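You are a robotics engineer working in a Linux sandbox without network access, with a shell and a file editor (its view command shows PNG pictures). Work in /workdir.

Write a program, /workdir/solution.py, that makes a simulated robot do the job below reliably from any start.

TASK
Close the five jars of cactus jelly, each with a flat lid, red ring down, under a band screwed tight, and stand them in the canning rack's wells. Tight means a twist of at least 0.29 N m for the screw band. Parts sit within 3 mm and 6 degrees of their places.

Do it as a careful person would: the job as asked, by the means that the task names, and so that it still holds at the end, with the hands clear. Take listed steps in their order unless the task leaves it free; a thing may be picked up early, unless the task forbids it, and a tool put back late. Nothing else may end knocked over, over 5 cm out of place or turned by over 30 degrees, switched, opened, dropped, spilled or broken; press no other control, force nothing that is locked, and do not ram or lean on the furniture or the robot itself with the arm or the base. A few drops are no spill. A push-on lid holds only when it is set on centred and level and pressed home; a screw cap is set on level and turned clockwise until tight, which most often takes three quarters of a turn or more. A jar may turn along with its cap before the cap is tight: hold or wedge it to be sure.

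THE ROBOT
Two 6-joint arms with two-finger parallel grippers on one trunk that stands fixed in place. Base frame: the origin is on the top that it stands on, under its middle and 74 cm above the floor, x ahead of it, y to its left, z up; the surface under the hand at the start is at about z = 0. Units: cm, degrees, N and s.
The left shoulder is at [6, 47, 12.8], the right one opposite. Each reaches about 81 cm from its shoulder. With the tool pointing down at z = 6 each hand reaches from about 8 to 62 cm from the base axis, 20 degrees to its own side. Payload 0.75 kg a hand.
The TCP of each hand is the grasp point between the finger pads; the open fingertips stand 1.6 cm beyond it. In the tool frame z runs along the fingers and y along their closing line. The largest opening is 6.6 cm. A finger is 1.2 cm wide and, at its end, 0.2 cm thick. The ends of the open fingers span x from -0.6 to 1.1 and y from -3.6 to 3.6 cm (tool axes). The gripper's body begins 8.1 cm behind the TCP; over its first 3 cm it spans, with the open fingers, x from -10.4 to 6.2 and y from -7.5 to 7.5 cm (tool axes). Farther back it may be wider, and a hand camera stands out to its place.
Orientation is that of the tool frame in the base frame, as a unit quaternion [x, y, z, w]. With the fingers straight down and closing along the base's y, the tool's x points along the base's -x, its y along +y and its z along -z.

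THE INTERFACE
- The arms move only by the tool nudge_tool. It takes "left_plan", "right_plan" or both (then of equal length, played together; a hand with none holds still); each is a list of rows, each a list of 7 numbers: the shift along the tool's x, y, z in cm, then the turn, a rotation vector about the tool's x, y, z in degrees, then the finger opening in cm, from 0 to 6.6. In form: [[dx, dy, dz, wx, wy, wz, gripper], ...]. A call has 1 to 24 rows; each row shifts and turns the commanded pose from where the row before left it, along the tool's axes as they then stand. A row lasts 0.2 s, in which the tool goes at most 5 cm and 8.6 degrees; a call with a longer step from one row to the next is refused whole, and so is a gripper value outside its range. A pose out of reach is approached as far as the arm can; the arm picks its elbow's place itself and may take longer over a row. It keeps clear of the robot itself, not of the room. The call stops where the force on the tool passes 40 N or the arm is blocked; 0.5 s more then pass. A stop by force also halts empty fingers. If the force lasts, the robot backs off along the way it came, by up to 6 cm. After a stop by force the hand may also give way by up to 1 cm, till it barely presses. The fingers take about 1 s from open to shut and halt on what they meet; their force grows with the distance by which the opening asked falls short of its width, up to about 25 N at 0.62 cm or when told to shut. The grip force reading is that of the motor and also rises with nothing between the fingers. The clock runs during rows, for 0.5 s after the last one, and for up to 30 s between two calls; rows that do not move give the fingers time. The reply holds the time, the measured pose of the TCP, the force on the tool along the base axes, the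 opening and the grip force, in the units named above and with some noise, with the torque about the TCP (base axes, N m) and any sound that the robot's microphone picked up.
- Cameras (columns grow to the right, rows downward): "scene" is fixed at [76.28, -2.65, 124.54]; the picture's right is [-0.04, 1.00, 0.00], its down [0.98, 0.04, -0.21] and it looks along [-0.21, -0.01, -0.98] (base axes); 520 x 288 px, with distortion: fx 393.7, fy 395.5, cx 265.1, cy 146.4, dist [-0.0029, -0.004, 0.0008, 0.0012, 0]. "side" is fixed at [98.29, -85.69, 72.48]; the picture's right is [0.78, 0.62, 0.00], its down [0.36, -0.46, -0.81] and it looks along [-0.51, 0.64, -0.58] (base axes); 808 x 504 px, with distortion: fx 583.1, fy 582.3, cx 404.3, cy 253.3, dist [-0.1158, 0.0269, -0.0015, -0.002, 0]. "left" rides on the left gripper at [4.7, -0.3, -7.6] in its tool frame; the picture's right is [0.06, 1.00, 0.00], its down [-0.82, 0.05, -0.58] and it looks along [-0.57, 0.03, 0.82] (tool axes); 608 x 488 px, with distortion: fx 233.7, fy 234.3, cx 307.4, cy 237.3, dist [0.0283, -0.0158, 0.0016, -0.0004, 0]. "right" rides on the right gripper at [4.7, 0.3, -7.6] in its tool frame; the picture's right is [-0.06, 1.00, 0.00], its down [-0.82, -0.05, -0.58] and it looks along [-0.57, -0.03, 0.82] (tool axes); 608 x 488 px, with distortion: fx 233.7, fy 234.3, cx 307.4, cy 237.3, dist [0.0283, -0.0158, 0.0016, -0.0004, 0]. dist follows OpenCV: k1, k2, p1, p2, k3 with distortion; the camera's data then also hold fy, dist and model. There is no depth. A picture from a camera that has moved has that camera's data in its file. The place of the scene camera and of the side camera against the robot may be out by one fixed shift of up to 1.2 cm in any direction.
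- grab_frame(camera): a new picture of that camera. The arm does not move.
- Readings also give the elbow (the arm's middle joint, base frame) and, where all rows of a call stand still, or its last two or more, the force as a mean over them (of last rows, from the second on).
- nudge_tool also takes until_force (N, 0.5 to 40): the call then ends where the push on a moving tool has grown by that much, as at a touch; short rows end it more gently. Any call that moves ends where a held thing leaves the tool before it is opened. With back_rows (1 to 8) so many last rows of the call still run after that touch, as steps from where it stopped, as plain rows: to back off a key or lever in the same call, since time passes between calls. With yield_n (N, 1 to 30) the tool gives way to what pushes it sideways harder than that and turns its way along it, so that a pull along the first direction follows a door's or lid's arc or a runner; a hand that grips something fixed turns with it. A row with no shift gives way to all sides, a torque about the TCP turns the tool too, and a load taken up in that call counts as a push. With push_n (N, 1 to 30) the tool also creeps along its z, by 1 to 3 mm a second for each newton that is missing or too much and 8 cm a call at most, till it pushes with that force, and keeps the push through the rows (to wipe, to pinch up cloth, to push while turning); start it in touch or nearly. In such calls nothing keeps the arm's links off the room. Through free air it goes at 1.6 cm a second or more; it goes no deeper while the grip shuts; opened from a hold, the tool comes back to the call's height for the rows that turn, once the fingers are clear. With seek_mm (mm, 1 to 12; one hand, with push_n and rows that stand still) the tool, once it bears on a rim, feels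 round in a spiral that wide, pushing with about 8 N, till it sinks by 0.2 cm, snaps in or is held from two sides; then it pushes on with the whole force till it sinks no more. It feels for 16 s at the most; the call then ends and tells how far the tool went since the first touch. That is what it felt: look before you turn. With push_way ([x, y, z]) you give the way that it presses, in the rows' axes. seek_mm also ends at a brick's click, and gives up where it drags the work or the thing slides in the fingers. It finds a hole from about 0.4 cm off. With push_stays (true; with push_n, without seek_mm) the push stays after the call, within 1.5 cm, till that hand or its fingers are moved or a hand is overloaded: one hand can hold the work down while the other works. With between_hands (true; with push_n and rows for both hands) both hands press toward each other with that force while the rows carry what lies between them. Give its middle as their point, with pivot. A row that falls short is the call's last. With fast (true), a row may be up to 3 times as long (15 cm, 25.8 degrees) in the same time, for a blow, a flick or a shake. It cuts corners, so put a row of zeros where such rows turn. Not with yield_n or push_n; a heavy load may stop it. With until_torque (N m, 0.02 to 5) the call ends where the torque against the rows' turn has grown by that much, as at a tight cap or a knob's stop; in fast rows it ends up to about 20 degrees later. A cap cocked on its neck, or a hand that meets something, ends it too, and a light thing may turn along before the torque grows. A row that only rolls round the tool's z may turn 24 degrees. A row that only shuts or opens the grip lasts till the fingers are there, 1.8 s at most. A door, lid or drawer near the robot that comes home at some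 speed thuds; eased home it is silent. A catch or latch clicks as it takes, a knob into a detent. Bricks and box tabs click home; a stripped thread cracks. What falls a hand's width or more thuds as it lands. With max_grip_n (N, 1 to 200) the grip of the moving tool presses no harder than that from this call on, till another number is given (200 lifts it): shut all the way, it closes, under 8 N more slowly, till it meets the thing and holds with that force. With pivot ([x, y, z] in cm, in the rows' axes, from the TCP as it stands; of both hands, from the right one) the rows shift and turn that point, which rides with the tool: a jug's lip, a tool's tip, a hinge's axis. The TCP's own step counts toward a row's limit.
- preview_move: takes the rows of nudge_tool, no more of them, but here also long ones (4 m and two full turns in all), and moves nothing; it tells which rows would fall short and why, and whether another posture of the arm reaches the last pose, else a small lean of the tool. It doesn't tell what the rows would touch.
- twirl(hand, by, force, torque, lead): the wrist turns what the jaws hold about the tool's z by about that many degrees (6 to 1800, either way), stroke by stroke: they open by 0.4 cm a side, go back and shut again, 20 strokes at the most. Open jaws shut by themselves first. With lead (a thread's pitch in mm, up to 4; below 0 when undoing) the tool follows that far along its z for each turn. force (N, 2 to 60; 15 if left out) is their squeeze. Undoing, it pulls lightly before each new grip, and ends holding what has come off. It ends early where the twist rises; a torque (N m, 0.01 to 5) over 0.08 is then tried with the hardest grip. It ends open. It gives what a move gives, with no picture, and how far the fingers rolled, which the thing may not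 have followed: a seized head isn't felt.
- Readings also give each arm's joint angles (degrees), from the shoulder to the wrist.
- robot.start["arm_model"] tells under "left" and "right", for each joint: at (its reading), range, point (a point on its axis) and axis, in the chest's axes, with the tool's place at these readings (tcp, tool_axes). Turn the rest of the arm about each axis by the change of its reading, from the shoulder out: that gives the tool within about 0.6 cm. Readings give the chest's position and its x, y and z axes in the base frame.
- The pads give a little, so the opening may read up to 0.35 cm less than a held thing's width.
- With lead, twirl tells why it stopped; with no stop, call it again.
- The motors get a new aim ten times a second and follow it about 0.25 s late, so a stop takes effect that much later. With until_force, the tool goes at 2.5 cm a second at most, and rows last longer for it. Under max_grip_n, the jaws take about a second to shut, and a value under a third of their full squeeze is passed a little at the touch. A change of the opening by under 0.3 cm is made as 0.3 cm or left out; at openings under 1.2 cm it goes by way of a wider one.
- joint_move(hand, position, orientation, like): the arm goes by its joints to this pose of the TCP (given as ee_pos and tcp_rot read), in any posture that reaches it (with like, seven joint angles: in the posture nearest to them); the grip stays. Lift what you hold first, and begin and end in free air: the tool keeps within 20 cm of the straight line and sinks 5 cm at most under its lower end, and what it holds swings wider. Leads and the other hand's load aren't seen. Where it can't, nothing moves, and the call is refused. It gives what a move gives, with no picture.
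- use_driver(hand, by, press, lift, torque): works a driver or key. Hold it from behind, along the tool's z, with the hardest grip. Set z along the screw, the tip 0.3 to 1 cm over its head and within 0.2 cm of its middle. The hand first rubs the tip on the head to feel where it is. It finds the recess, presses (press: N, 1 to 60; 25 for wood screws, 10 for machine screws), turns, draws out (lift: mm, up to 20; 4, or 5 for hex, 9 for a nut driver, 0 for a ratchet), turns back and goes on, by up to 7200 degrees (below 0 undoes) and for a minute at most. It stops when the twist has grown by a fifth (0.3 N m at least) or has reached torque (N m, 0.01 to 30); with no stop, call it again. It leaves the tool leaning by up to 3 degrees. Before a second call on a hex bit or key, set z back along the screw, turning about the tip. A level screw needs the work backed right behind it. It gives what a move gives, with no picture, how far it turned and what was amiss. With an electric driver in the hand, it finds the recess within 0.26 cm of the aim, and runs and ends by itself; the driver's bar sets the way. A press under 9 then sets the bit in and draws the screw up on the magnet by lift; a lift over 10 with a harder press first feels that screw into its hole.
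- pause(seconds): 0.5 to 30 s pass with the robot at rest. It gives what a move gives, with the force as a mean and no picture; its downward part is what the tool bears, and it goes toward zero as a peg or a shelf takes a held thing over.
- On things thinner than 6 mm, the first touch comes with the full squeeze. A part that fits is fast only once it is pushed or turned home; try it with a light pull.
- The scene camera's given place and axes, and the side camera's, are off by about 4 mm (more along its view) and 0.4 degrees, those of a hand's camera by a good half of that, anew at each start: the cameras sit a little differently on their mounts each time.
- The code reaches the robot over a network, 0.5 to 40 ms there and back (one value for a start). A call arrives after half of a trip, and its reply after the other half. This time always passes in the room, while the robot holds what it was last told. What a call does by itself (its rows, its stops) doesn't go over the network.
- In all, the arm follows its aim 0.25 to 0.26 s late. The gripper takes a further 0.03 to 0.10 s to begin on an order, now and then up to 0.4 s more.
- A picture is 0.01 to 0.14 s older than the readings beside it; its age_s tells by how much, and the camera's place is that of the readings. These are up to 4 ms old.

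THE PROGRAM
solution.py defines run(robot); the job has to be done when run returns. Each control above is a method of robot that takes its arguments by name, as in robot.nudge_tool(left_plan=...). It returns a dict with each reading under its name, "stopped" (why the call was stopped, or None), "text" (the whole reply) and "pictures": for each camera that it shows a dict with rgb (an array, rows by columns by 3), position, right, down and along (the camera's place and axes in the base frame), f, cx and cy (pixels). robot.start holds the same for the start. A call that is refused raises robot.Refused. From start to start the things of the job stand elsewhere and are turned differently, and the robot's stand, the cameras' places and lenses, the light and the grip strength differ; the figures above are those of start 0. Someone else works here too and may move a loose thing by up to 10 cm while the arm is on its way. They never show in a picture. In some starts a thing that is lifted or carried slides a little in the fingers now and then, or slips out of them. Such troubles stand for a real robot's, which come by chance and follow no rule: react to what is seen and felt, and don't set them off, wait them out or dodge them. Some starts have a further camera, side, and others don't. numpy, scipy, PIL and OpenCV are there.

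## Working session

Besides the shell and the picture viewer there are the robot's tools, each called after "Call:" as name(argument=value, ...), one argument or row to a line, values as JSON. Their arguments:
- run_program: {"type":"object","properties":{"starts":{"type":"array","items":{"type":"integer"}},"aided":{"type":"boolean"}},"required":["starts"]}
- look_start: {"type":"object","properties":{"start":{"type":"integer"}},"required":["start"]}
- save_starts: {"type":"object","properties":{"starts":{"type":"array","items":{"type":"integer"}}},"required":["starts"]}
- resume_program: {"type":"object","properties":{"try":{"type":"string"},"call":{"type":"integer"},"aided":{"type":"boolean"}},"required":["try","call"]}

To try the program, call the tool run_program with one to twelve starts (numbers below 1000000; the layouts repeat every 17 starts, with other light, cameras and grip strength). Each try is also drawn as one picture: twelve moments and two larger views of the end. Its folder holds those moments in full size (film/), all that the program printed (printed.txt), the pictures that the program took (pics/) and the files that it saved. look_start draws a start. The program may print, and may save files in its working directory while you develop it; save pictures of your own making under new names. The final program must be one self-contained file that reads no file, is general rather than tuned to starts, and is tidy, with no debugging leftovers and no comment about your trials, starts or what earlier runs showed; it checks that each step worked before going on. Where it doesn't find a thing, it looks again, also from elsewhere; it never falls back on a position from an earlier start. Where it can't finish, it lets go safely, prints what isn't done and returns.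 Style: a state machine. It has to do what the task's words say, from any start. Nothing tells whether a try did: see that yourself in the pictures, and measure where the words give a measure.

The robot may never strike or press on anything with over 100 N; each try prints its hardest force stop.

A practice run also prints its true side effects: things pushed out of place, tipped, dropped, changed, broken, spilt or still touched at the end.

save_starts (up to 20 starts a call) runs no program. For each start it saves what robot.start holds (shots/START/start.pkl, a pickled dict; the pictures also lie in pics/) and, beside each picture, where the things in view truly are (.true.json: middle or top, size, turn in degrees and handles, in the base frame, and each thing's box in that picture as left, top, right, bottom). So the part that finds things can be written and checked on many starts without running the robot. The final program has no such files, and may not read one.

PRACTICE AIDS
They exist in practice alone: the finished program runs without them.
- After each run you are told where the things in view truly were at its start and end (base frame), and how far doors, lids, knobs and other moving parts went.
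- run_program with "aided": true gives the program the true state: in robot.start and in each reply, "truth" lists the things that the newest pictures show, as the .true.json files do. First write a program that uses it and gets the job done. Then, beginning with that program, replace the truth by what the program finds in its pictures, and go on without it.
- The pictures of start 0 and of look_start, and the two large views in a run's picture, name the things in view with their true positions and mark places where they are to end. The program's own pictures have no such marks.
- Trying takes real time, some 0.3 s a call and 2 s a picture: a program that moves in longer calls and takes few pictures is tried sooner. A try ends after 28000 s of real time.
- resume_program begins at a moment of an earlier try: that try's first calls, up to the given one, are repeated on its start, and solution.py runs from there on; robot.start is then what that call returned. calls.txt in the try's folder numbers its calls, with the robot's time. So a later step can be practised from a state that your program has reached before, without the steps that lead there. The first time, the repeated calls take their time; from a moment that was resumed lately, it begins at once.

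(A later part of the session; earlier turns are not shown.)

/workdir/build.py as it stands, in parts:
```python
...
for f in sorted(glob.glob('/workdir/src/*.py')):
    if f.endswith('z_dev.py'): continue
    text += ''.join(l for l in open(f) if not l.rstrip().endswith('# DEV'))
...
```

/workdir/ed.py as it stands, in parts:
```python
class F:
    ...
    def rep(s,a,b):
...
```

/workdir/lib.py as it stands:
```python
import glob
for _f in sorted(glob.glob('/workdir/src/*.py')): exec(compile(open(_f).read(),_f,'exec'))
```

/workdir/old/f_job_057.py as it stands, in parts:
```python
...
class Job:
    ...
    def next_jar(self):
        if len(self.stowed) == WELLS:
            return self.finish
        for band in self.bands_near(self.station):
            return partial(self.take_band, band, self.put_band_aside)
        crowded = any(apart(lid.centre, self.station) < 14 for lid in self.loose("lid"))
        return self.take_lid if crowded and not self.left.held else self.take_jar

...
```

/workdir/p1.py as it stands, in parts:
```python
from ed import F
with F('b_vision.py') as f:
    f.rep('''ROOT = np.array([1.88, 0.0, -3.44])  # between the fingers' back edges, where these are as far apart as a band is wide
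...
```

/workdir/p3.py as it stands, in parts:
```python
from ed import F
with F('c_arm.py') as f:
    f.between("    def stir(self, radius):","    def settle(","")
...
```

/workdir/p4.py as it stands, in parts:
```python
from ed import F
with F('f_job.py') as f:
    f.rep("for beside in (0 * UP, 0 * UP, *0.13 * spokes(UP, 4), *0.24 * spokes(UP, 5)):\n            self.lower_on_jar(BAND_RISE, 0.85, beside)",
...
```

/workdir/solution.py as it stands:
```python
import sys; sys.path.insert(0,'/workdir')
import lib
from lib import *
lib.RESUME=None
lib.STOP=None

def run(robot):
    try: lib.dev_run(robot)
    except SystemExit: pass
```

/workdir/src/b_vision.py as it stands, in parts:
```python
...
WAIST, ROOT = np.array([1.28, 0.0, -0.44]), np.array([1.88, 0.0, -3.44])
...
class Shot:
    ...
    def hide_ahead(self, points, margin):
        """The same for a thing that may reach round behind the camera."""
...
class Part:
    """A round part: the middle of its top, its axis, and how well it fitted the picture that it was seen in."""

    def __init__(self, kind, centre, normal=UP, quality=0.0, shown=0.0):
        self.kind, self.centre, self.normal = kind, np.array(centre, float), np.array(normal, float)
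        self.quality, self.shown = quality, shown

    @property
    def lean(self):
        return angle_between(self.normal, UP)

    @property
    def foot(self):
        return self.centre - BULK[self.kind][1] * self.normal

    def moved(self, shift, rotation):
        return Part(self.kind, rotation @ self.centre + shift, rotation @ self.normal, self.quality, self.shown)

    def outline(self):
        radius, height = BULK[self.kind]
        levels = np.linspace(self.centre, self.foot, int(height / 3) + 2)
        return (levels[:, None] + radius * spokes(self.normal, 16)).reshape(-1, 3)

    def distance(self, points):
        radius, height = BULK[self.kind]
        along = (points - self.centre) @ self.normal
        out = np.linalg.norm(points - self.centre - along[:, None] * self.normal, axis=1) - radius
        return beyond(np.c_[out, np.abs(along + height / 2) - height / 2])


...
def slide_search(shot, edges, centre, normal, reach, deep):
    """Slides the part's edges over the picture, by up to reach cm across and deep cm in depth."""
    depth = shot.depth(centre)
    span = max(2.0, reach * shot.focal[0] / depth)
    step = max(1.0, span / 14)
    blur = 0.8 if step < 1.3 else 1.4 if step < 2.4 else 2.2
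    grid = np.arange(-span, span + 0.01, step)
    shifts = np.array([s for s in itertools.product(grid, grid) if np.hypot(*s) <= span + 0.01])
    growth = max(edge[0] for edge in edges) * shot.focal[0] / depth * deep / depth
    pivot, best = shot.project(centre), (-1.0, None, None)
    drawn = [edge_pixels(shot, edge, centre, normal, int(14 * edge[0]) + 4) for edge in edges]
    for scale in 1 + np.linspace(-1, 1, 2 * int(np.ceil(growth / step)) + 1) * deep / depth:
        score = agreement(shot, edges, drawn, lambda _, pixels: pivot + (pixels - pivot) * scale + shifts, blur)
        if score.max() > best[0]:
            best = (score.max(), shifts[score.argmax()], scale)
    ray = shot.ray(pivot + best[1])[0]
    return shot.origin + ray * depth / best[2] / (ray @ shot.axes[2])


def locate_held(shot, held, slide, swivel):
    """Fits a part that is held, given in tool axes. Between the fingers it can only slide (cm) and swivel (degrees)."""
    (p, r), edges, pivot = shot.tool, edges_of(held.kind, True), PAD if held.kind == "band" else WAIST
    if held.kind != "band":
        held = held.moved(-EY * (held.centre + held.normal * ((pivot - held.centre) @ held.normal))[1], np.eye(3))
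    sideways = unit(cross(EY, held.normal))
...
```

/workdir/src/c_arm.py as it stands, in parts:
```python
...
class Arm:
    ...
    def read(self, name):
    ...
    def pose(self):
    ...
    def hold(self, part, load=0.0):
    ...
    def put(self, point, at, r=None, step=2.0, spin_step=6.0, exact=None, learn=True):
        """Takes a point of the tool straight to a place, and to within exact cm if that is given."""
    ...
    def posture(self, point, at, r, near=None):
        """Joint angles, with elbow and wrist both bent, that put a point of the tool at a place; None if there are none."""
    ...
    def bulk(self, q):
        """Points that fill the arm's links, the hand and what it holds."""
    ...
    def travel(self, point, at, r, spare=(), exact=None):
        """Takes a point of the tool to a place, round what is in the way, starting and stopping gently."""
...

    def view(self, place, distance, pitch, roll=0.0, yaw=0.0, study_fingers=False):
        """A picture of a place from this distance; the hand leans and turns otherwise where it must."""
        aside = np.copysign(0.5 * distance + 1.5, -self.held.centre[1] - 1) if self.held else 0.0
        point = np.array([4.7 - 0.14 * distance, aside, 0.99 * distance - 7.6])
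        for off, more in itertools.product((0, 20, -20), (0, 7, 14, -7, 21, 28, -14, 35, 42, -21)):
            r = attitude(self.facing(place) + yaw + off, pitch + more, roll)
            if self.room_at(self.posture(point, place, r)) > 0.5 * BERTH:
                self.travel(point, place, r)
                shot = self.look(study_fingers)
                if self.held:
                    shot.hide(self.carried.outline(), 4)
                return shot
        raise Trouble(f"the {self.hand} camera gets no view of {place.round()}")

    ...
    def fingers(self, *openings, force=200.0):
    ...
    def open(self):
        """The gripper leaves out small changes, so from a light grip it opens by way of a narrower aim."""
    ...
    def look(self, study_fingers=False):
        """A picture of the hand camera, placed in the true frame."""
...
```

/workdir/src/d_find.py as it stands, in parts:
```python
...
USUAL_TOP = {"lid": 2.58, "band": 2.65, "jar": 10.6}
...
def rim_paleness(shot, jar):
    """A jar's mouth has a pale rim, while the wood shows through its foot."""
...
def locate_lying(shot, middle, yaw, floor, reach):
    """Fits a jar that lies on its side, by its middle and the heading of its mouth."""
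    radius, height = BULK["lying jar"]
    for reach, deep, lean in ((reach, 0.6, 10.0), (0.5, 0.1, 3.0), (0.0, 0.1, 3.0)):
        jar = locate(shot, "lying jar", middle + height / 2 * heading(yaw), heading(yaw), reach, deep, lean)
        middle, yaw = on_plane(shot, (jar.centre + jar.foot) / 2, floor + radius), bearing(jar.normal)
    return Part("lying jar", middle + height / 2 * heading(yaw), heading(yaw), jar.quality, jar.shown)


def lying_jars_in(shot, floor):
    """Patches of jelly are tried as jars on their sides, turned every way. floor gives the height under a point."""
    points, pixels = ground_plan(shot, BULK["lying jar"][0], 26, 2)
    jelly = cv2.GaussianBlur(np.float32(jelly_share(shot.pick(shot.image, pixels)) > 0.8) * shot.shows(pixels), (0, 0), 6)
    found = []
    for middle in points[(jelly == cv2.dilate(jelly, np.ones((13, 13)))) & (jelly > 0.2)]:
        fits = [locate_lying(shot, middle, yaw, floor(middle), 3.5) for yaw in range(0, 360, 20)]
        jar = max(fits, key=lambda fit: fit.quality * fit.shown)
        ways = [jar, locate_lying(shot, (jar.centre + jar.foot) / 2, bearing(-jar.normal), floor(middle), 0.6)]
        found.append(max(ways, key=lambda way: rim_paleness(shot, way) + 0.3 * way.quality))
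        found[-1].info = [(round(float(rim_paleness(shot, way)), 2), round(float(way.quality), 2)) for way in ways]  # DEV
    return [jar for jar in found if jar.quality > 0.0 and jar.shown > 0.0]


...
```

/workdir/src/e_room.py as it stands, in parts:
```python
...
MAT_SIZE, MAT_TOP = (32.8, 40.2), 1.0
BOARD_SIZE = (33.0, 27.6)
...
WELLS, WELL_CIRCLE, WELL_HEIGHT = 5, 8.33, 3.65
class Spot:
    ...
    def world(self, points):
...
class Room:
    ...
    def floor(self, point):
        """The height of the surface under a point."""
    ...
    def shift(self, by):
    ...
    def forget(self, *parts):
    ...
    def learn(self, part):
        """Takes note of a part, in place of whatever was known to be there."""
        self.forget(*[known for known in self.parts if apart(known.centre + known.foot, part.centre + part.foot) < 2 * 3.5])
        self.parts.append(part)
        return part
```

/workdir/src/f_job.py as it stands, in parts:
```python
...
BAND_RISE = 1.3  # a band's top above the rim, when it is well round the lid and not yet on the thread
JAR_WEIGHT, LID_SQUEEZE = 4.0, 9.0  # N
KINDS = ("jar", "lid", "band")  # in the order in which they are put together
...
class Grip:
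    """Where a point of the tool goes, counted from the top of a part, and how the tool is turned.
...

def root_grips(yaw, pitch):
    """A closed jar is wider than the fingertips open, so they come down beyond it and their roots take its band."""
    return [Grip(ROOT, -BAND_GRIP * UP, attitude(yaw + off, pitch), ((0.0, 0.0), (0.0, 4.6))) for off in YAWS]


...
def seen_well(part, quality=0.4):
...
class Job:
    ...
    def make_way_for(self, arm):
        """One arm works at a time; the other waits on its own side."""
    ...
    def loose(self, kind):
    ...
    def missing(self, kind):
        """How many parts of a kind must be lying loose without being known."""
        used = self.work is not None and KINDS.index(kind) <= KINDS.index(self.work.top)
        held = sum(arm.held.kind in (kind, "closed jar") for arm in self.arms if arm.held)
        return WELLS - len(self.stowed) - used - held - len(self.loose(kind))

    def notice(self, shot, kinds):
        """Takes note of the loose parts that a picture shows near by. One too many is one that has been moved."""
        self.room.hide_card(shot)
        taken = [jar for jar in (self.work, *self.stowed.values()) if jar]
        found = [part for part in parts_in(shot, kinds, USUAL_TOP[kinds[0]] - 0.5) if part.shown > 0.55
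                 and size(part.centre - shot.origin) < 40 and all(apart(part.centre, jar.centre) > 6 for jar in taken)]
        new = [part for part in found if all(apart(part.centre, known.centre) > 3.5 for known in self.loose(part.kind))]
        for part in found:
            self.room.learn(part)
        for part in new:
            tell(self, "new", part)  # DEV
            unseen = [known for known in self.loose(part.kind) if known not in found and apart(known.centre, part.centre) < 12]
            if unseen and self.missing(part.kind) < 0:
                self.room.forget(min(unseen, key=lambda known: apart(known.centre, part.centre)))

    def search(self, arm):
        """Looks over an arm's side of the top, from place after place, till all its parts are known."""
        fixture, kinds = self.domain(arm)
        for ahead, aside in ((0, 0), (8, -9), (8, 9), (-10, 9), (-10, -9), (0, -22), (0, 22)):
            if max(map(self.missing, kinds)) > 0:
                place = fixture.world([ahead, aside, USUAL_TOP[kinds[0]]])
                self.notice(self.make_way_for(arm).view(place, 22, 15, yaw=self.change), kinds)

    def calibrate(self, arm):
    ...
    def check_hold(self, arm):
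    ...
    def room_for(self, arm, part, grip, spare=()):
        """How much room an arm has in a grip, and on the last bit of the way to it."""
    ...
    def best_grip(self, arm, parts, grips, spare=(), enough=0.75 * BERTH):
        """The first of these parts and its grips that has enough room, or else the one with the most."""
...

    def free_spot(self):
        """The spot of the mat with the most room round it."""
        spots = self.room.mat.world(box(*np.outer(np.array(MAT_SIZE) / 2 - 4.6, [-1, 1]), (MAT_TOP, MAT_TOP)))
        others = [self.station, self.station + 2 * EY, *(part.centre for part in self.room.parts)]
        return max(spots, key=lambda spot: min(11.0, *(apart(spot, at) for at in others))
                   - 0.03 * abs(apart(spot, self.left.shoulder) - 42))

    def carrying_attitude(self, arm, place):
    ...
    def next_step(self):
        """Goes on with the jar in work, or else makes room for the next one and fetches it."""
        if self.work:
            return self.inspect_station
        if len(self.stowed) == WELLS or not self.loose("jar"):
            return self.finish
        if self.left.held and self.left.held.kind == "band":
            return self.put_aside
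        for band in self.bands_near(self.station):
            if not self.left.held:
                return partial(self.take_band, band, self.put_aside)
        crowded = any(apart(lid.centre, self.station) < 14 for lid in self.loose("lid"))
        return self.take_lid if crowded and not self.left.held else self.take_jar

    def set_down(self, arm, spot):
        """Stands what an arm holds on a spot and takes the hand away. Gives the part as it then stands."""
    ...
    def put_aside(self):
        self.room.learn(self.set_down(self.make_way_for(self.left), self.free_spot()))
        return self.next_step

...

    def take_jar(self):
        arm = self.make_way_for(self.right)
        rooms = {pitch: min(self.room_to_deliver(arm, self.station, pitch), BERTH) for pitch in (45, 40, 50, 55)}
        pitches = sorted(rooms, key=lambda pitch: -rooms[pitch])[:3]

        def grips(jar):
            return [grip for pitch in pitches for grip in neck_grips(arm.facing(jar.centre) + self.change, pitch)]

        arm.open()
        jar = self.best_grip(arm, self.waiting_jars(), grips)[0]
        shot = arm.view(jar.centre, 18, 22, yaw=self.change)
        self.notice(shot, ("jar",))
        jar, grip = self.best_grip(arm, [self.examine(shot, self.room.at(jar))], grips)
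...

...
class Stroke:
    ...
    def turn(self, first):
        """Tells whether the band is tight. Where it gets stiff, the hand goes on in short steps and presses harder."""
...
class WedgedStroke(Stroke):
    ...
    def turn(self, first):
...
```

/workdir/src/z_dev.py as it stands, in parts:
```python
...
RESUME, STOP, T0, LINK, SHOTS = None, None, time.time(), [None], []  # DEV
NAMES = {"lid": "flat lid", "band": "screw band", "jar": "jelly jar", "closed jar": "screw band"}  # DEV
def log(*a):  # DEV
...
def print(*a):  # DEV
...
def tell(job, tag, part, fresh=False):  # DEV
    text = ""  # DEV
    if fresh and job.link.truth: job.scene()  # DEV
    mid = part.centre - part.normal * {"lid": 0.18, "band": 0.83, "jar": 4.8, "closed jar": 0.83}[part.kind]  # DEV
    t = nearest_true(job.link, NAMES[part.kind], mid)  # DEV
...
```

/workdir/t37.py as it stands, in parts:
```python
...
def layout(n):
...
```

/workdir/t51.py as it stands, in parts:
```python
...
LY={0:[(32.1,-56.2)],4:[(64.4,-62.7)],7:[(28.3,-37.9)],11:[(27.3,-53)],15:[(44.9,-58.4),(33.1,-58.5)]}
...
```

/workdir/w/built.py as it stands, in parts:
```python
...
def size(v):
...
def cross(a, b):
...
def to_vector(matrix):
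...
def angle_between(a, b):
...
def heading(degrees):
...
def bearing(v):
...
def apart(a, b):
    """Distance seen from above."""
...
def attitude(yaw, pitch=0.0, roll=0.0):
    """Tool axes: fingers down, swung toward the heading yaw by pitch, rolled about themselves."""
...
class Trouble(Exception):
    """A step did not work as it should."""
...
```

View /workdir/w/a.png

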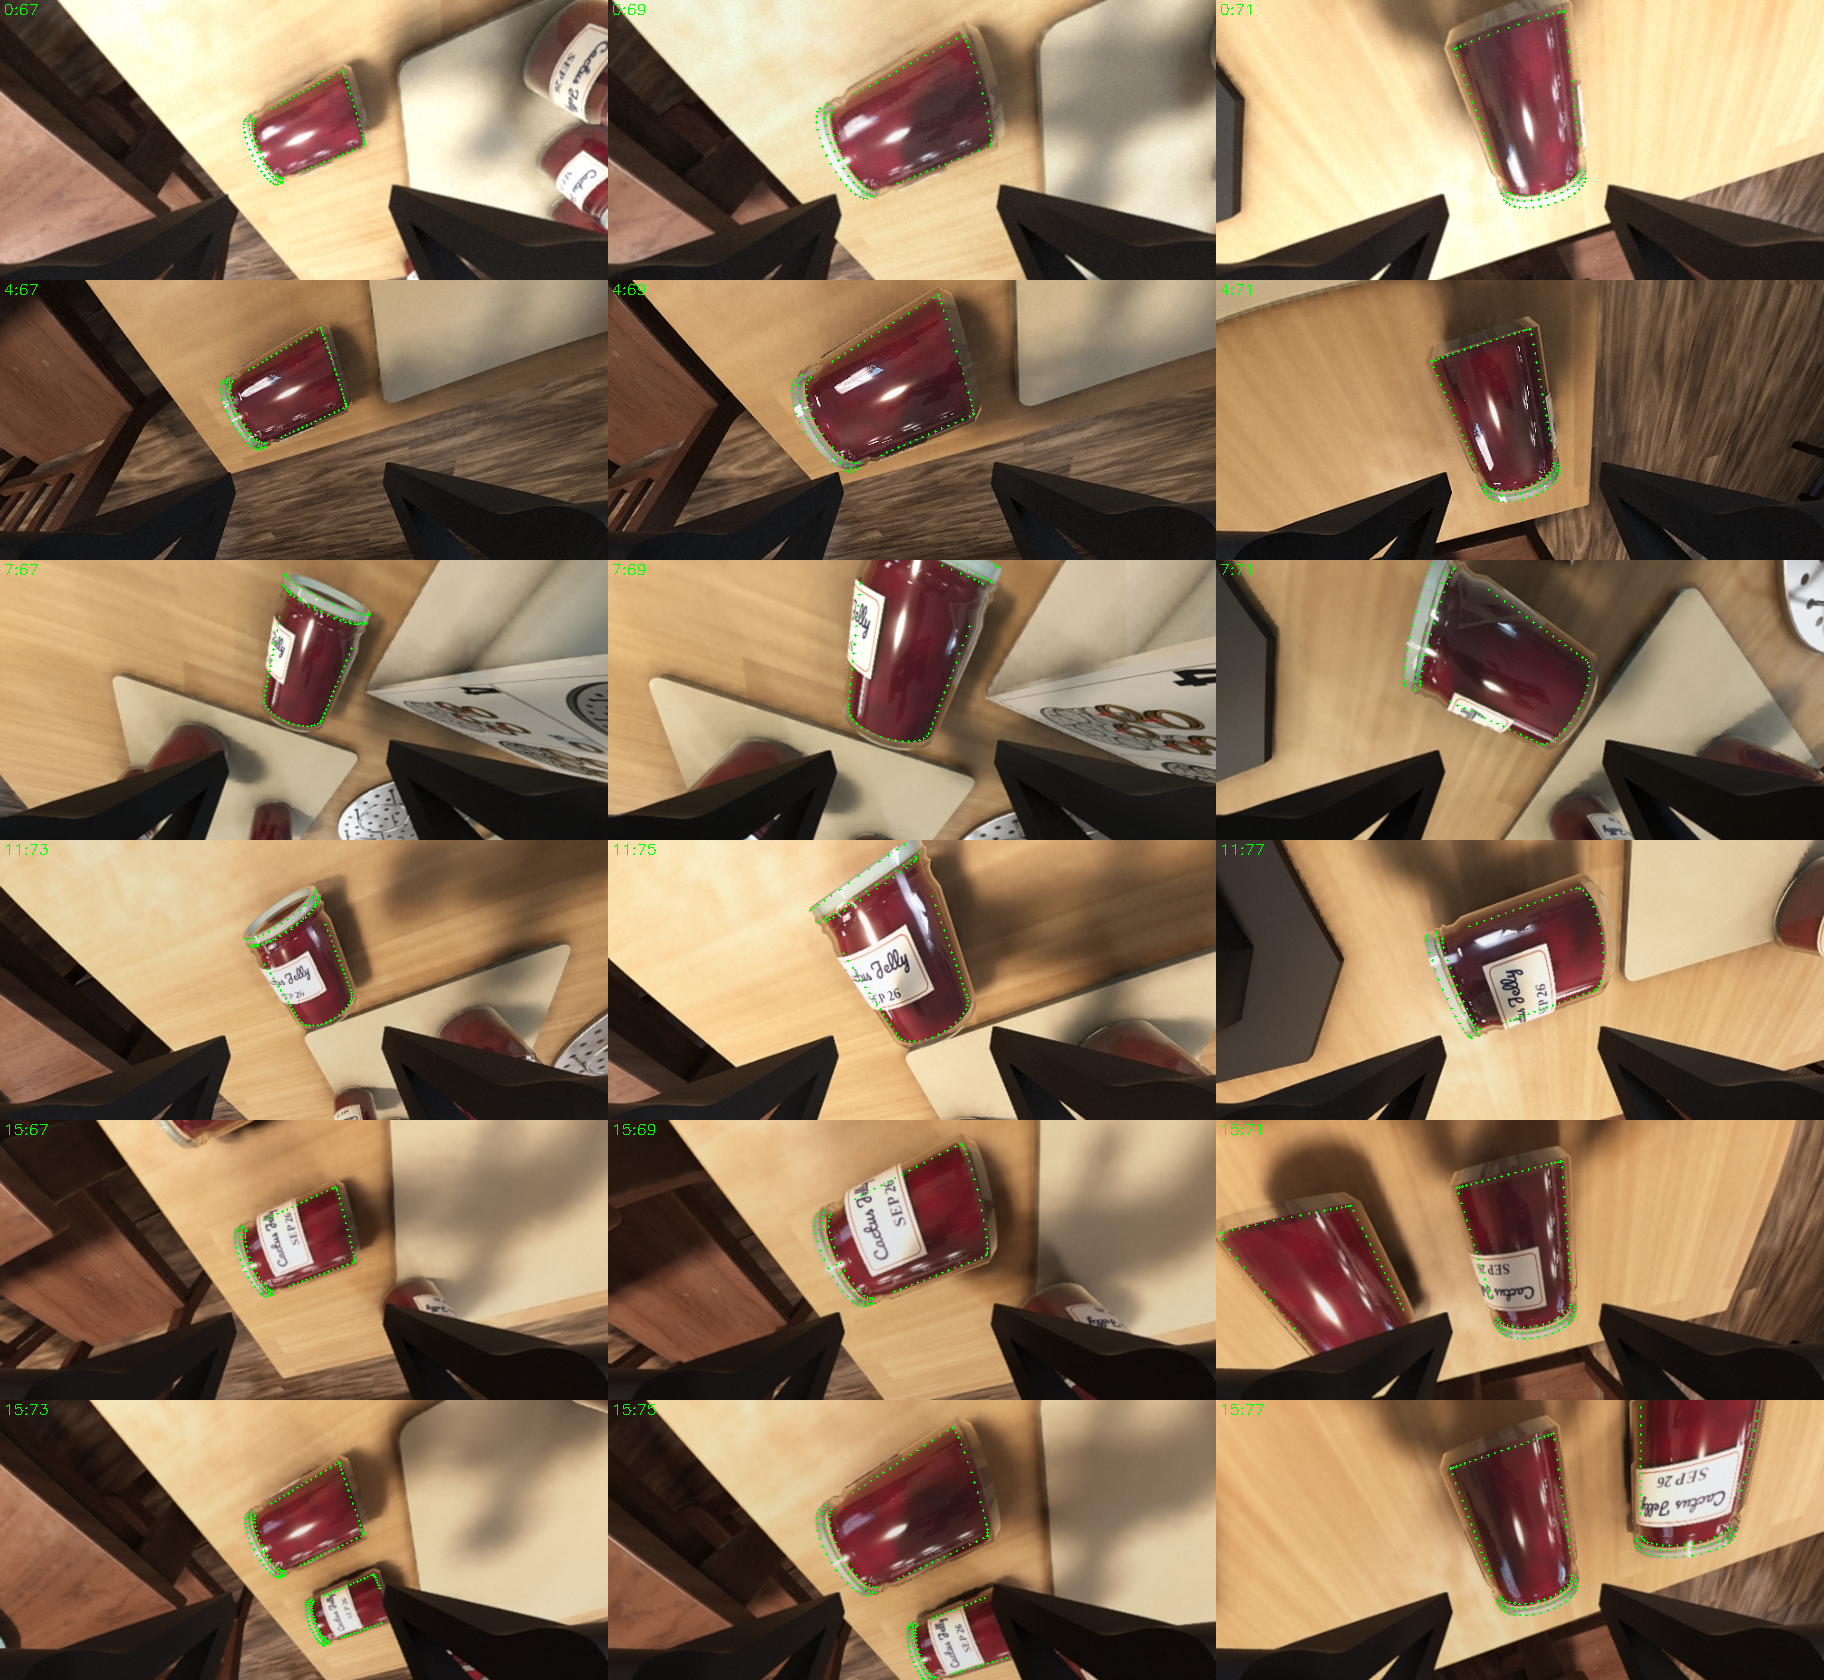

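```bash
cd /workdir; for d in runs/06[2-9]* runs/074* runs/080*; do n=$(grep -c "Trouble.*left the tool" $d/log.txt 2>/dev/null); m=$(tail -1 $d/log.txt | cut -d' ' -f1); [ "${m:-0}" -gt 400 ] && echo "$d slips $n calls $m"; done; grep -B4 -A8 "Trouble.*left the tool" runs/074*/log.txt runs/062*/log.txt | cut -c6-190 | head -120
```

```text
runs/062_start1 slips 5 calls 1666
runs/062_start2 slips 3 calls 727
runs/062_start5 slips 1 calls 1137
runs/062_start6 slips 0 calls 1327
runs/062_start8 slips 3 calls 2196
runs/074_start1 slips 0 calls 872
runs/074_start2 slips 0 calls 1356
runs/074_start3 slips 1 calls 1125
runs/074_start5 slips 0 calls 943
runs/074_start6 slips 0 calls 615
runs/074_start8 slips 0 calls 720
runs/080_start1 slips 1 calls 629
runs/080_start10 slips 0 calls 1088
runs/080_start13 slips 0 calls 1128
runs/080_start14 slips 0 calls 822
runs/080_start16 slips 0 calls 425
runs/080_start9 slips 0 calls 849
074_start3/log.txt-832 hold jar [ 52.18 -48.3   10.81] lean 7.7 q 0.55 0.88 | true [51.7, -48.8, 6.1] d [ 0.18 -0.07 -0.05] tilt 8
074_start3/log.txt-832 == bring_jar t 1244 real 2020
074_start3/log.txt-833   ! tight route right -0.35
074_start3/log.txt-835   ! stop 835 ['right_ee_pos: [57.66, -29.26, 25.59]', 'right_contact_force: [1.1, 1.0, 0.6]', 'right_gripper_width: 5.59', 'right_elbow: [15.01, -44.21, 41.9]', "
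074_start3/log.txt:835 Trouble: stopped in row 14 (right hand): the held thing left the tool
074_start3/log.txt-835 == regroup t 1255 real 2035
074_start3/log.txt-836 == take_stock t 1256 real 2036
074_start3/log.txt-866 == next_step t 1301 real 2095
074_start3/log.txt-866 == take_jar t 1301 real 2095
074_start3/log.txt-868 examine jar [ 61.54 -47.5   10.48] lean 0.8 q 0.99 1.00 | true [61.4, -47.4, 5.8] d [ 0.19 -0.15 -0.12] tilt 0
074_start3/log.txt-871 examine jar [ 61.62 -47.5   10.42] lean 0.5 q 0.79 1.00 | true [61.4, -47.4, 5.8] d [ 0.24 -0.13 -0.18] tilt 0
074_start3/log.txt-881 hold jar q 0.50 0.78 moved [ 0.43 -0.05  0.15] 2.2 w 6.53 31.7 ahead/up [0.75 1.98] True
074_start3/log.txt-881 hold jar [ 62.   -47.66  13.37] lean 2.2 q 0.50 0.78 | true [61.6, -47.5, 8.7] d [ 0.21 -0.14 -0.13] tilt 2

062_start1/log.txt-319 closed band [39.43  9.98 11.32] lean 1.3 q 0.67 1.00 | true [39.5, 10.5, 10.2] d [-0.08 -0.53  0.29] tilt 0
062_start1/log.txt-319   ! little room right 1.49
062_start1/log.txt-325 side [ 0.22  0.19 -0.13] [ 0. -0.  1.] 0.5026178010471204 1.0
062_start1/log.txt-329   ! stop 329 ['right_ee_pos: [39.68, 10.94, 12.32]', 'right_contact_force: [-0.4, -0.2, -0.2]', 'right_gripper_width: 5.66', 'right_elbow: [17.2, -27.8, 33.9]', "
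062_start1/log.txt:329 Trouble: stopped in row 4 (right hand): the held thing left the tool
062_start1/log.txt-329 == regroup t 508 real 758
062_start1/log.txt-331 == inspect_closed_jar t 510 real 761
062_start1/log.txt-335 Trouble: the jar in work is not seen
062_start1/log.txt-335 == regroup t 516 real 766
062_start1/log.txt-335 == inspect_closed_jar t 516 real 766
062_start1/log.txt-339 Trouble: the jar in work is not seen
062_start1/log.txt-339 == regroup t 521 real 772
062_start1/log.txt-339 == inspect_closed_jar t 521 real 772

062_start1/log.txt-579 hold lid q 0.18 0.95 moved [-0.37  0.29 -0.49] 6.0 w 6.4 6.8 ahead/up [-0.22 -0.27]
062_start1/log.txt-579 hold lid [67.23  8.71  4.35] lean 26.0 q 0.36 1.00 | true [64.0, 10.5, 4.7] d [ 3.16 -1.77 -0.51] tilt 10
062_start1/log.txt-579 == set_lid t 866 real 1178
062_start1/log.txt-580   ! stop 580 ['left_ee_pos: [44.21, 12.07, 12.96]', 'left_contact_force: [0.4, -1.2, 0.8]', 'left_gripper_width: 6.19', 'left_elbow: [14.19, 39.5, 41.29]', "left 
062_start1/log.txt:580 Trouble: stopped in row 15 (left hand): the held thing left the tool
062_start1/log.txt-580 == regroup t 871 real 1185
062_start1/log.txt-582 == take_stock t 874 real 1187
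062_start1/log.txt-584 work shows jar off 0.04 rise -0.07 lean 1.6
062_start1/log.txt-584 top jar [39.9  10.53 10.78] lean 1.6 q 0.80 1.00 | true [39.7, 10.7, 5.8] d [ 0.17 -0.3   0.18] tilt 0
062_start1/log.txt-588 new lid [49.01  9.51  1.45] lean 1.1 q 0.81 0.82 | true [48.8, 10.0, 1.2] d [ 0.21 -0.5   0.07] tilt 0
062_start1/log.txt-613 == next_step t 919 real 1236
062_start1/log.txt-613 == inspect_station t 919 real 1236
062_start1/log.txt-616 work shows jar off 0.02 rise -0.06 lean 1.7

062_start1/log.txt-716 == take_lid t 1064 real 1388
062_start1/log.txt-718 examine lid [64.05 20.58  2.58] lean 0.6 q 0.87 1.00 | true [63.7, 21.2, 2.4] d [ 0.35 -0.63  0.  ] tilt 0
062_start1/log.txt-722 examine lid [64.06 20.59  2.61] lean 0.2 q 0.74 1.00 | true [63.7, 21.2, 2.4] d [ 0.36 -0.61  0.03] tilt 0
062_start1/log.txt-727   ! stop 727 ['left_ee_pos: [62.86, 22.66, 3.34]', 'left_contact_force: [5.8, -1.0, 1.0]', 'left_gripper_width: 6.23', 'left_elbow: [31.08, 38.11, 27.9]', "left j
062_start1/log.txt:727 Trouble: stopped in row 1 (left hand): the held thing left the tool
062_start1/log.txt-727 == regroup t 1076 real 1403
062_start1/log.txt-729 == take_stock t 1079 real 1405
062_start1/log.txt-731 work shows jar off 0.07 rise 0.05 lean 1.4
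062_start1/log.txt-731 top jar [39.88 10.54 10.82] lean 1.4 q 0.79 1.00 | true [39.7, 10.7, 5.8] d [ 0.14 -0.27  0.23] tilt 0
062_start1/log.txt-735 new lid [66.67 17.33  2.02] lean 6.0 q 0.44 1.00 | true [66.6, 17.8, 1.7] d [ 0.05 -0.46  0.14] tilt 11
062_start1/log.txt-760 == next_step t 1126 real 1453
062_start1/log.txt-760 == inspect_station t 1126 real 1453
062_start1/log.txt-763 work shows jar off 0.08 rise 0.05 lean 1.5

062_start1/log.txt-1064 closed band [39.94 10.33 11.39] lean 1.8 q 0.66 1.00 | true [40.0, 10.9, 10.2] d [-0.07 -0.6   0.36] tilt 0
062_start1/log.txt-1064   ! little room right 1.16
062_start1/log.txt-1072 side [ 0.17  0.18 -0.25] [0.02 0.   1.  ] 0.4816753926701571 1.0
062_start1/log.txt-1076   ! stop 1076 ['right_ee_pos: [40.16, 11.01, 12.0]', 'right_contact_force: [-0.7, 0.8, 0.5]', 'right_gripper_width: 5.68', 'right_elbow: [17.4, -27.6, 33.5]', "r
062_start1/log.txt:1076 Trouble: stopped in row 3 (right hand): the held thing left the tool
062_start1/log.txt-1076 == regroup t 1597 real 2310
062_start1/log.txt-1078 == inspect_closed_jar t 1600 real 2317
062_start1/log.txt-1082 Trouble: the jar in work is not seen
062_start1/log.txt-1082 == regroup t 1605 real 2322
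062_start1/log.txt-1082 == inspect_closed_jar t 1605 real 2322
062_start1/log.txt-1086 Trouble: the jar in work is not seen
062_start1/log.txt-1086 == regroup t 1610 real 2328
062_start1/log.txt-1086 == inspect_closed_jar t 1610 real 2328

062_start1/log.txt-1561 well 0 [ 57.52 -15.4    3.65] moved [0.06 0.08 0.  ] own [ 0.02  0.02 -0.04] {0: 0.5, 1: 0.77, 2: 0.62}
062_start1/log.txt-1563 closed band [39.06  9.05 11.36] lean 1.7 q 0.77 1.00 | true [39.1, 9.6, 10.2] d [-0.05 -0.57  0.33] tilt 0
062_start1/log.txt-1570 side [ 0.09  0.07 -0.19] [-0.  0.  1.] 0.43455497382198954 1.0
062_start1/log.txt-1574   ! stop 1574 ['right_ee_pos: [39.58, 9.69, 12.03]', 'right_contact_force: [0.0, 1.2, 0.5]', 'right_gripper_width: 5.6', 'right_elbow: [17.02, -28.49, 34.61]', "
062_start1/log.txt:1574 Trouble: stopped in row 4 (right hand): the held thing left the tool
062_start1/log.txt-1574 == regroup t 2332 real 3460
062_start1/log.txt-1576 == inspect_closed_jar t 2335 real 3463
062_start1/log.txt-1580 Trouble: the jar in work is not seen
062_start1/log.txt-1580 == regroup t 2340 real 3467
062_start1/log.txt-1580 == inspect_closed_jar t 2340 real 3467
062_start1/log.txt-1584 Trouble: the jar in work is not seen
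062_start1/log.txt-1584 == regroup t 2345 real 3472
062_start1/log.txt-1584 == inspect_closed_jar t 2345 real 3472

062_start2/log.txt-228 hold closed jar q 0.21 0.93 moved [0.79 0.15 0.33] 6.4 w 6.46 28.6 ahead/up [0.08 4.03]
062_start2/log.txt-228 hold closed jar [64.33 -1.64 15.39] lean 10.5 q 0.34 0.98 | true [63.7, -2.3, 14.0] d [0.5  0.58 0.58] tilt 17
062_start2/log.txt-228 foot [0.77 0.7  1.86]
062_start2/log.txt-229   ! stop 229 ['right_ee_pos: [59.8, -4.11, 9.36]', 'right_contact_force: [1.4, 0.4, -1.2]', 'right_gripper_width: 5.7', 'right_elbow: [24.81, -31.99, 31.7]', "rig
062_start2/log.txt:229 Trouble: stopped in row 10 (right hand): the held thing left the tool
062_start2/log.txt-229 == regroup t 367 real 553
062_start2/log.txt-231 == inspect_closed_jar t 370 real 555
062_start2/log.txt-236 work shows band off 3.13 rise 0.49 lean 13.4
062_start2/log.txt-236 top band [64.35 -1.31 10.89] lean 13.4 q 0.50 1.00 | true [63.8, -2.1, 10.9] d [ 0.38  0.69 -0.82] tilt 19
062_start2/log.txt-236 Trouble: the closed jar stands askew
062_start2/log.txt-236 == regroup t 377 real 563
062_start2/log.txt-236 == inspect_closed_jar t 377 real 563
062_start2/log.txt-240 Trouble: the jar in work is not seen

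062_start2/log.txt-473 hold closed jar q 0.46 0.95 moved [ 0.18  0.29 -0.06] 0.8 w 6.54 29.9 ahead/up [1.86 3.4 ]
062_start2/log.txt-473 hold closed jar [45.09 11.49 12.1 ] lean 17.5 q 0.46 0.95 | true [45.0, 10.9, 11.2] d [-0.04  0.37  0.11] tilt 20
062_start2/log.txt-473 == stow t 726 real 1067
062_start2/log.txt-474   ! stop 474 ['right_ee_pos: [43.31, 8.91, 14.54]', 'right_contact_force: [0.6, 0.7, 0.6]', 'right_gripper_width: 5.74', 'right_elbow: [18.09, -28.69, 34.08]', "r
062_start2/log.txt:474 Trouble: stopped in row 6 (right hand): the held thing left the tool
062_start2/log.txt-474 == regroup t 728 real 1071
062_start2/log.txt-476 == inspect_closed_jar t 731 real 1074
062_start2/log.txt-480 Trouble: the jar in work is not seen
062_start2/log.txt-480 == regroup t 736 real 1079
062_start2/log.txt-480 == take_stock t 736 real 1079
062_start2/log.txt-510 == next_step t 784 real 1127
062_start2/log.txt-510 == take_jar t 784 real 1127
062_start2/log.txt-512 examine jar [ 39.16 -41.24  10.52] lean 0.4 q 0.96 1.00 | true [39.1, -41.6, 5.8] d [ 0.04  0.34 -0.08] tilt 0

062_start2/log.txt-521 hold jar q 0.24 0.90 moved [ 0.88  0.22 -0.65] 2.4 w 6.31 32.1 ahead/up [-0.21  0.17]
062_start2/log.txt-521 hold jar [ 40.15 -41.34  13.61] lean 2.3 q 0.39 0.90 | true [39.9, -41.4, 8.7] d [ 0.2  -0.13  0.11] tilt 6
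062_start2/log.txt-521 == bring_jar t 798 real 1145
062_start2/log.txt-523   ! stop 523 ['right_ee_pos: [44.09, 9.39, 15.13]', 'right_contact_force: [-3.0, -5.7, -1.4]', 'right_gripper_width: 5.62', 'right_elbow: [19.78, -26.49, 30.8]', 
062_start2/log.txt:523 Trouble: stopped in row 17 (right hand): the held thing left the tool
062_start2/log.txt-523 == regroup t 807 real 1158
062_start2/log.txt-524 == take_stock t 808 real 1160
062_start2/log.txt-554 == next_step t 856 real 1209
```

```bash
cd /workdir; cat > p.py <<'EOF'
from ed import F
with F('d_find.py') as f:
    f.rep('''        found[-1].info = [(round(float(rim_paleness(shot, way)), 2), round(float(way.quality), 2)) for way in ways]  # DEV
    return [jar for jar in found if jar.quality > 0.0 and jar.shown > 0.0]''','''    return [jar for jar in found if jar.quality > 0.4 and jar.shown > 0.55]''')
    f.rep('(jar.centre + jar.foot) / 2, floor + radius','jar.middle, floor + radius')
    f.rep('locate_lying(shot, (jar.centre + jar.foot) / 2,','locate_lying(shot, jar.middle,')
with F('b_vision.py') as f:
    f.rep('''    def moved(self, shift''','''    @property
    def middle(self):
        return (self.centre + self.foot) / 2

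    def moved(self, shift''')
with F('e_room.py') as f:
    f.rep('apart(known.centre + known.foot, part.centre + part.foot) < 2 * 3.5','apart(known.middle, part.middle) < 3.5')
with F('z_dev.py') as f:
    f.rep('"closed jar": "screw band"}','"closed jar": "screw band", "lying jar": "jelly jar"}')
    f.rep('"jar": 4.8,','"jar": 4.8, "lying jar": 4.8,')
with F('f_job.py') as f:
    f.rep('JAR_WEIGHT, LID_SQUEEZE = 4.0, 9.0  # N','JAR_WEIGHT, LID_SQUEEZE, SWIVEL_SQUEEZE = 4.0, 9.0, 8.0  # N')
    f.rep('''def root_grips(''','''def lying_grips(jar):
    """The fingers come down before the mouth and slide onto the neck; then they raise it round the jar's foot."""
    for bank, pitch in itertools.product((0, 7, -7, 13, -13, 19, -19), (0, 10)):
        r = turn(jar.normal, bank) @ attitude(bearing(jar.normal), pitch)
        yield Grip(WAIST, -0.9 * jar.normal, r, ((0.0, 0.0), (2.4, 0.0), (2.4, 4.2)))


def root_grips(''')
    f.rep('''        return WELLS - len(self.stowed) - used - held - len(self.loose(kind))''','''        lying = len(self.loose("lying jar")) if kind == "jar" else 0
        return WELLS - len(self.stowed) - used - held - lying - len(self.loose(kind))''')
    f.rep('''                 and size(part.centre - shot.origin) < 40 and all(apart(part.centre, jar.centre) > 6 for jar in taken)]
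''','''                 and size(part.centre - shot.origin) < 40 and all(apart(part.centre, jar.centre) > 6 for jar in taken)
                 and (part.kind != "jar" or abs(part.foot[2] - self.room.floor(part.foot)) < 1.5)]
''')
    f.rep('''                self.room.forget(min(unseen, key=lambda known: apart(known.centre, part.centre)))
''','''                self.room.forget(min(unseen, key=lambda known: apart(known.centre, part.centre)))
        if "jar" in kinds and self.missing("jar") > 0:
            for jar in (*taken, *self.loose("jar")):
                shot.hide_ahead(jar.outline(), 3)
            for jar in lying_jars_in(shot, self.room.floor):
                tell(self, "new", jar)  # DEV
                self.room.learn(jar)
''')
    f.rep('''        for ahead, aside in ((0, 0), (8, -9), (8, 9), (-10, 9), (-10, -9), (0, -22), (0, 22)):
            if max(map(self.missing, kinds)) > 0:
                place = fixture.world([ahead, aside, USUAL_TOP[kinds[0]]])
                self.notice(self.make_way_for(arm).view(place, 22, 15, yaw=self.change), kinds)
''','''        for ahead, outward in ((0, 0), (-18, 12), (-20, -4), (-6, 20), (10, 20), (8, -9), (8, 9), (-10, -9), (0, -22), (-12, -24)):
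            if max(map(self.missing, kinds)) > 0:
                place = fixture.world([ahead, outward * np.sign(arm.shoulder[1]), USUAL_TOP[kinds[0]] - 1])
                if shot := self.make_way_for(arm).try_view(place, 22, 10, yaw=self.change):
                    self.notice(shot, kinds)
''')
    f.rep('''    def free_spot(self):
        """The spot of the mat with the most room round it."""
        spots = self.room.mat.world(box(*np.outer(np.array(MAT_SIZE) / 2 - 4.6, [-1, 1]), (MAT_TOP, MAT_TOP)))
        others = [self.station, self.station + 2 * EY, *(part.centre for part in self.room.parts)]
        return max(spots, key=lambda spot: min(11.0, *(apart(spot, at) for at in others))
                   - 0.03 * abs(apart(spot, self.left.shoulder) - 42))
''','''    def free_spot(self, arm):
        """The spot of an arm's mat or board with the most room round it."""
        fixture, extent, room, reach = (self.room.mat, MAT_SIZE, 11.0, 42) if arm is self.left else (self.room.board, BOARD_SIZE, 18.0, 48)
        spots = fixture.world(box(*np.outer(np.array(extent) / 2 - 4.6, [-1, 1]), (MAT_TOP, MAT_TOP)))
        others = [self.station, self.station + 2 * EY, self.room.rack.origin, *(part.middle for part in self.room.parts)]
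        return max(spots, key=lambda spot: min(room, *(apart(spot, at) for at in others)) - 0.03 * abs(apart(spot, arm.shoulder) - reach))
''')
    f.rep('self.make_way_for(self.left), self.free_spot())','self.make_way_for(self.left), self.free_spot(self.left))')
    f.rep('''        if len(self.stowed) == WELLS or not self.loose("jar"):
            return self.finish
''','''        if len(self.stowed) == WELLS:
            return self.finish
        if not self.loose("jar"):
            return self.stand_up if self.loose("lying jar") else self.look_for_jars
''')
    f.rep('''    def take_jar(self):
''','''    def look_for_jars(self):
        self.search(self.right)
        if not self.loose("jar") and not self.loose("lying jar"):
            raise Trouble("no further jar is seen")
        return self.next_step

    def stand_up(self):
        """A lying jar is taken lightly by its neck, and swivels as that is raised, till it sits as an upright one would."""
        def seen(shot, reach):
            found = locate_lying(shot, jar.middle, bearing(jar.normal), self.room.floor(jar.middle), reach)
            tell(self, "lying", found)  # DEV
            self.room.forget(jar)
            if not seen_well(found) or rim_paleness(shot, found) < 0.62:
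                raise Trouble("the lying jar is not where it was")
            return self.room.learn(found)

        arm, jar = self.make_way_for(self.right), self.loose("lying jar")[0]
        arm.open()
        jar = seen(arm.view(jar.middle, 22, 10, yaw=self.change), 2.0)
        grip = self.best_grip(arm, [jar], lying_grips)[1]
        arm.travel(WAIST, jar.centre - 2.5 * jar.normal - 7.5 * grip.r[:, 2], grip.r, exact=0.15)
        jar = seen(arm.look(), 1.0)
        grip = self.best_grip(arm, [jar], lying_grips)[1]
        arm.put(WAIST, jar.centre + grip.stops[2], grip.r, step=1.0)
        arm.put(WAIST, jar.centre + grip.stops[1], step=0.6, exact=0.06)
        arm.put(WAIST, jar.centre + 0.3 * jar.normal, step=0.35, exact=0.1)
        arm.put(WAIST, jar.centre + grip.offset, step=0.3)
        log("at", arm.pose[0] + arm.pose[1] @ WAIST - jar.centre - grip.offset, arm.read("contact_force"), arm.q, to_vector(grip.r @ attitude(bearing(jar.normal)).T))  # DEV
        self.room.forget(jar)
        if arm.fingers(5.6, force=SWIVEL_SQUEEZE) < 5.9:
            raise Trouble("the fingers have missed the jar's neck")
        log("w", arm.width, arm.read("finger_force"))  # DEV
        up = cross(jar.normal, grip.r[:, 1])
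        edge, raising = jar.foot - 3.2 * up, turn(grip.r[:, 1], 45 - angle_between(grip.r[:, 2], -jar.normal))
        raised = Part("jar", edge + raising @ (jar.centre - edge), raising @ jar.normal)
        arm.load = JAR_WEIGHT / 2
        arm.put(WAIST, raised.centre - 0.9 * raised.normal, step=0.4, learn=False)
        log("w", arm.width, arm.read("finger_force"), arm.read("contact_force"))  # DEV
        arm.fingers(5.0)
        arm.hold(raised, JAR_WEIGHT)
        self.check_hold(arm)  # DEV
        arm.shift(5 * UP, step=0.8)
        self.check_hold(arm)
        return self.put_on_board

    def put_on_board(self):
        self.room.learn(self.set_down(self.right, self.free_spot(self.right)))
        return self.next_step

    def take_jar(self):
''')
with F('c_arm.py') as f:
    f.rep('''    def view(self, place, distance, pitch, roll=0.0, yaw=0.0, study_fingers=False):
''','''    def try_view(self, place, distance, pitch, roll=0.0, yaw=0.0, study_fingers=False):
''')
    f.rep('''                return shot
        raise Trouble(f"the {self.hand} camera gets no view of {place.round()}")
''','''                return shot

    def view(self, place, *pose, **options):
        shot = self.try_view(place, *pose, **options)
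        if not shot:
            raise Trouble(f"the {self.hand} camera gets no view of {place.round()}")
        return shot
''')
EOF
python p.py; cat > t54.py <<'EOF'
from t37 import *
from t51 import LY
HEAD={0:-88,4:-84,7:-179,11:-173,15:-88}
for n,ps in LY.items():
    job,s,tr=layout(n); arm=job.right
    for p in ps:
        nrm=heading(HEAD[n]); jar=Part('lying jar',np.array([*p,3.4])+4.8*nrm,nrm)
        for g in lying_grips(jar):
            gap=job.room_for(arm,jar,g)
            if gap>0:
                q=arm.posture(WAIST,jar.centre+g.offset,g.r); q2=arm.posture(WAIST,jar.centre-2.5*nrm-7.5*g.r[:,2],g.r)
                up=cross(jar.normal,g.r[:,1]); edge,raising=jar.foot-3.2*up,turn(g.r[:,1],45-angle_between(g.r[:,2],-jar.normal))
                c=edge+raising@(jar.centre-edge)
                q3=arm.posture(WAIST,c-0.9*raising@nrm+5*UP,g.r)
                print(n,'gap %.1f'%gap,to_vector(g.r@attitude(HEAD[n]).T),q,q2,q3,'low %.2f'%arm.bulk(q)[:,2].min(),up,raising@nrm); break
        else: print(n,'none')
EOF
OMP_NUM_THREADS=1 python t54.py
```

```text
Traceback (most recent call last):
  File "/workdir/t54.py", line 1, in <module>
    from t37 import *
  File "/workdir/t37.py", line 2, in <module>
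    d=float(sys.argv[1]); G=np.array([0.88+0.2*d,0,1.56-d])
            ~~~~~~~~^^^
IndexError: list index out of range
```

```bash
cd /workdir; OMP_NUM_THREADS=1 python t54.py 3
```

```text
0 gap 22.8 [0. 0. 0.] [-28.74   2.43 128.29   0.05  49.3   59.17] [-26.04  -7.34 122.74   0.04  64.62  61.89] [-20.19 -11.97 121.89   0.05  70.09  67.74] low 1.40 [-0.  0.  1.] [ 0.02 -0.71  0.71]
4 gap 22.9 [ -8.55 -13.94  -1.13] [-18.28  52.34  45.45  -4.16  66.39  67.94] [-16.21  41.95  51.09  -4.62  71.28  69.75] [-12.67  39.25  49.42  -5.49  75.95  73.03] low 0.76 [-0.22 -0.02  0.97] [-0.12 -0.59  0.8 ]
7 gap 0.7 [ 7.    0.12 -0.  ] [  21.15  -17.98  150.85    9.29   45.05 -166.36] [  17.03  -25.99  139.91    7.46   64.28 -167.16] [  15.47  -21.59  130.95    7.25   68.99 -168.09] low 0.99 [ 0.   -0.12  0.99] [-0.71 -0.1   0.7 ]
11 gap 25.3 [0. 0. 0.] [-22.25 -20.29 152.27   0.03  47.99 150.66] [-19.88 -27.83 140.72   0.02  67.07 153.05] [-16.06 -23.78 132.24   0.02  71.5  156.87] low 1.40 [0. 0. 1.] [-0.7  -0.09  0.71]
15 gap 32.1 [0. 0. 0.] [-23.    21.96  99.05   0.04  59.    64.91] [-21.01  14.88  94.24   0.04  70.89  66.91] [-16.84  11.29  93.97   0.04  74.74  71.08] low 1.40 [-0.  0.  1.] [ 0.02 -0.71  0.71]
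15 gap 31.7 [0. 0. 0.] [-31.46   5.63 123.98   0.04  50.4   56.44] [-29.01  -3.82 118.84   0.04  64.99  58.91] [-23.67  -8.63 118.5    0.04  70.14  64.25] low 1.40 [-0.  0.  1.] [ 0.02 -0.71  0.71]
```

```bash
cd /workdir; cat dv.sh; cat > e12.py <<'EOF'
import lib
orig=lib.Job.next_step
def next_step(self):
    if self.loose("lying jar"):
        self.had=True
        return self.stand_up
    if getattr(self,'had',False):
        lib.tell(self,'end',self.loose('jar')[-1],True)
        return None
    return orig(self)
lib.Job.next_step=next_step
EOF
./dv.sh - - "lambda job,name: name=='tighten'" "lib.HALT=True\nimport e12"; cat solution.py
```

```text
#!/bin/bash
# dv.sh [resume-run call] [STOP] [extra code] : writes the development stub
cat > /workdir/solution.py <<EOT
import sys; sys.path.insert(0,'/workdir')
import lib
from lib import *
lib.RESUME=$([ -n "$1" ] && [ "$1" != - ] && echo "('$1',$2)" || echo None)
lib.STOP=${3:-None}
$4
def run(robot):
    try: lib.dev_run(robot)
    except SystemExit: pass
EOT
import sys; sys.path.insert(0,'/workdir')
import lib
from lib import *
lib.RESUME=None
lib.STOP=lambda job,name: name=='tighten'
lib.HALT=True\nimport e12
def run(robot):
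    try: lib.dev_run(robot)
    except SystemExit: pass
```

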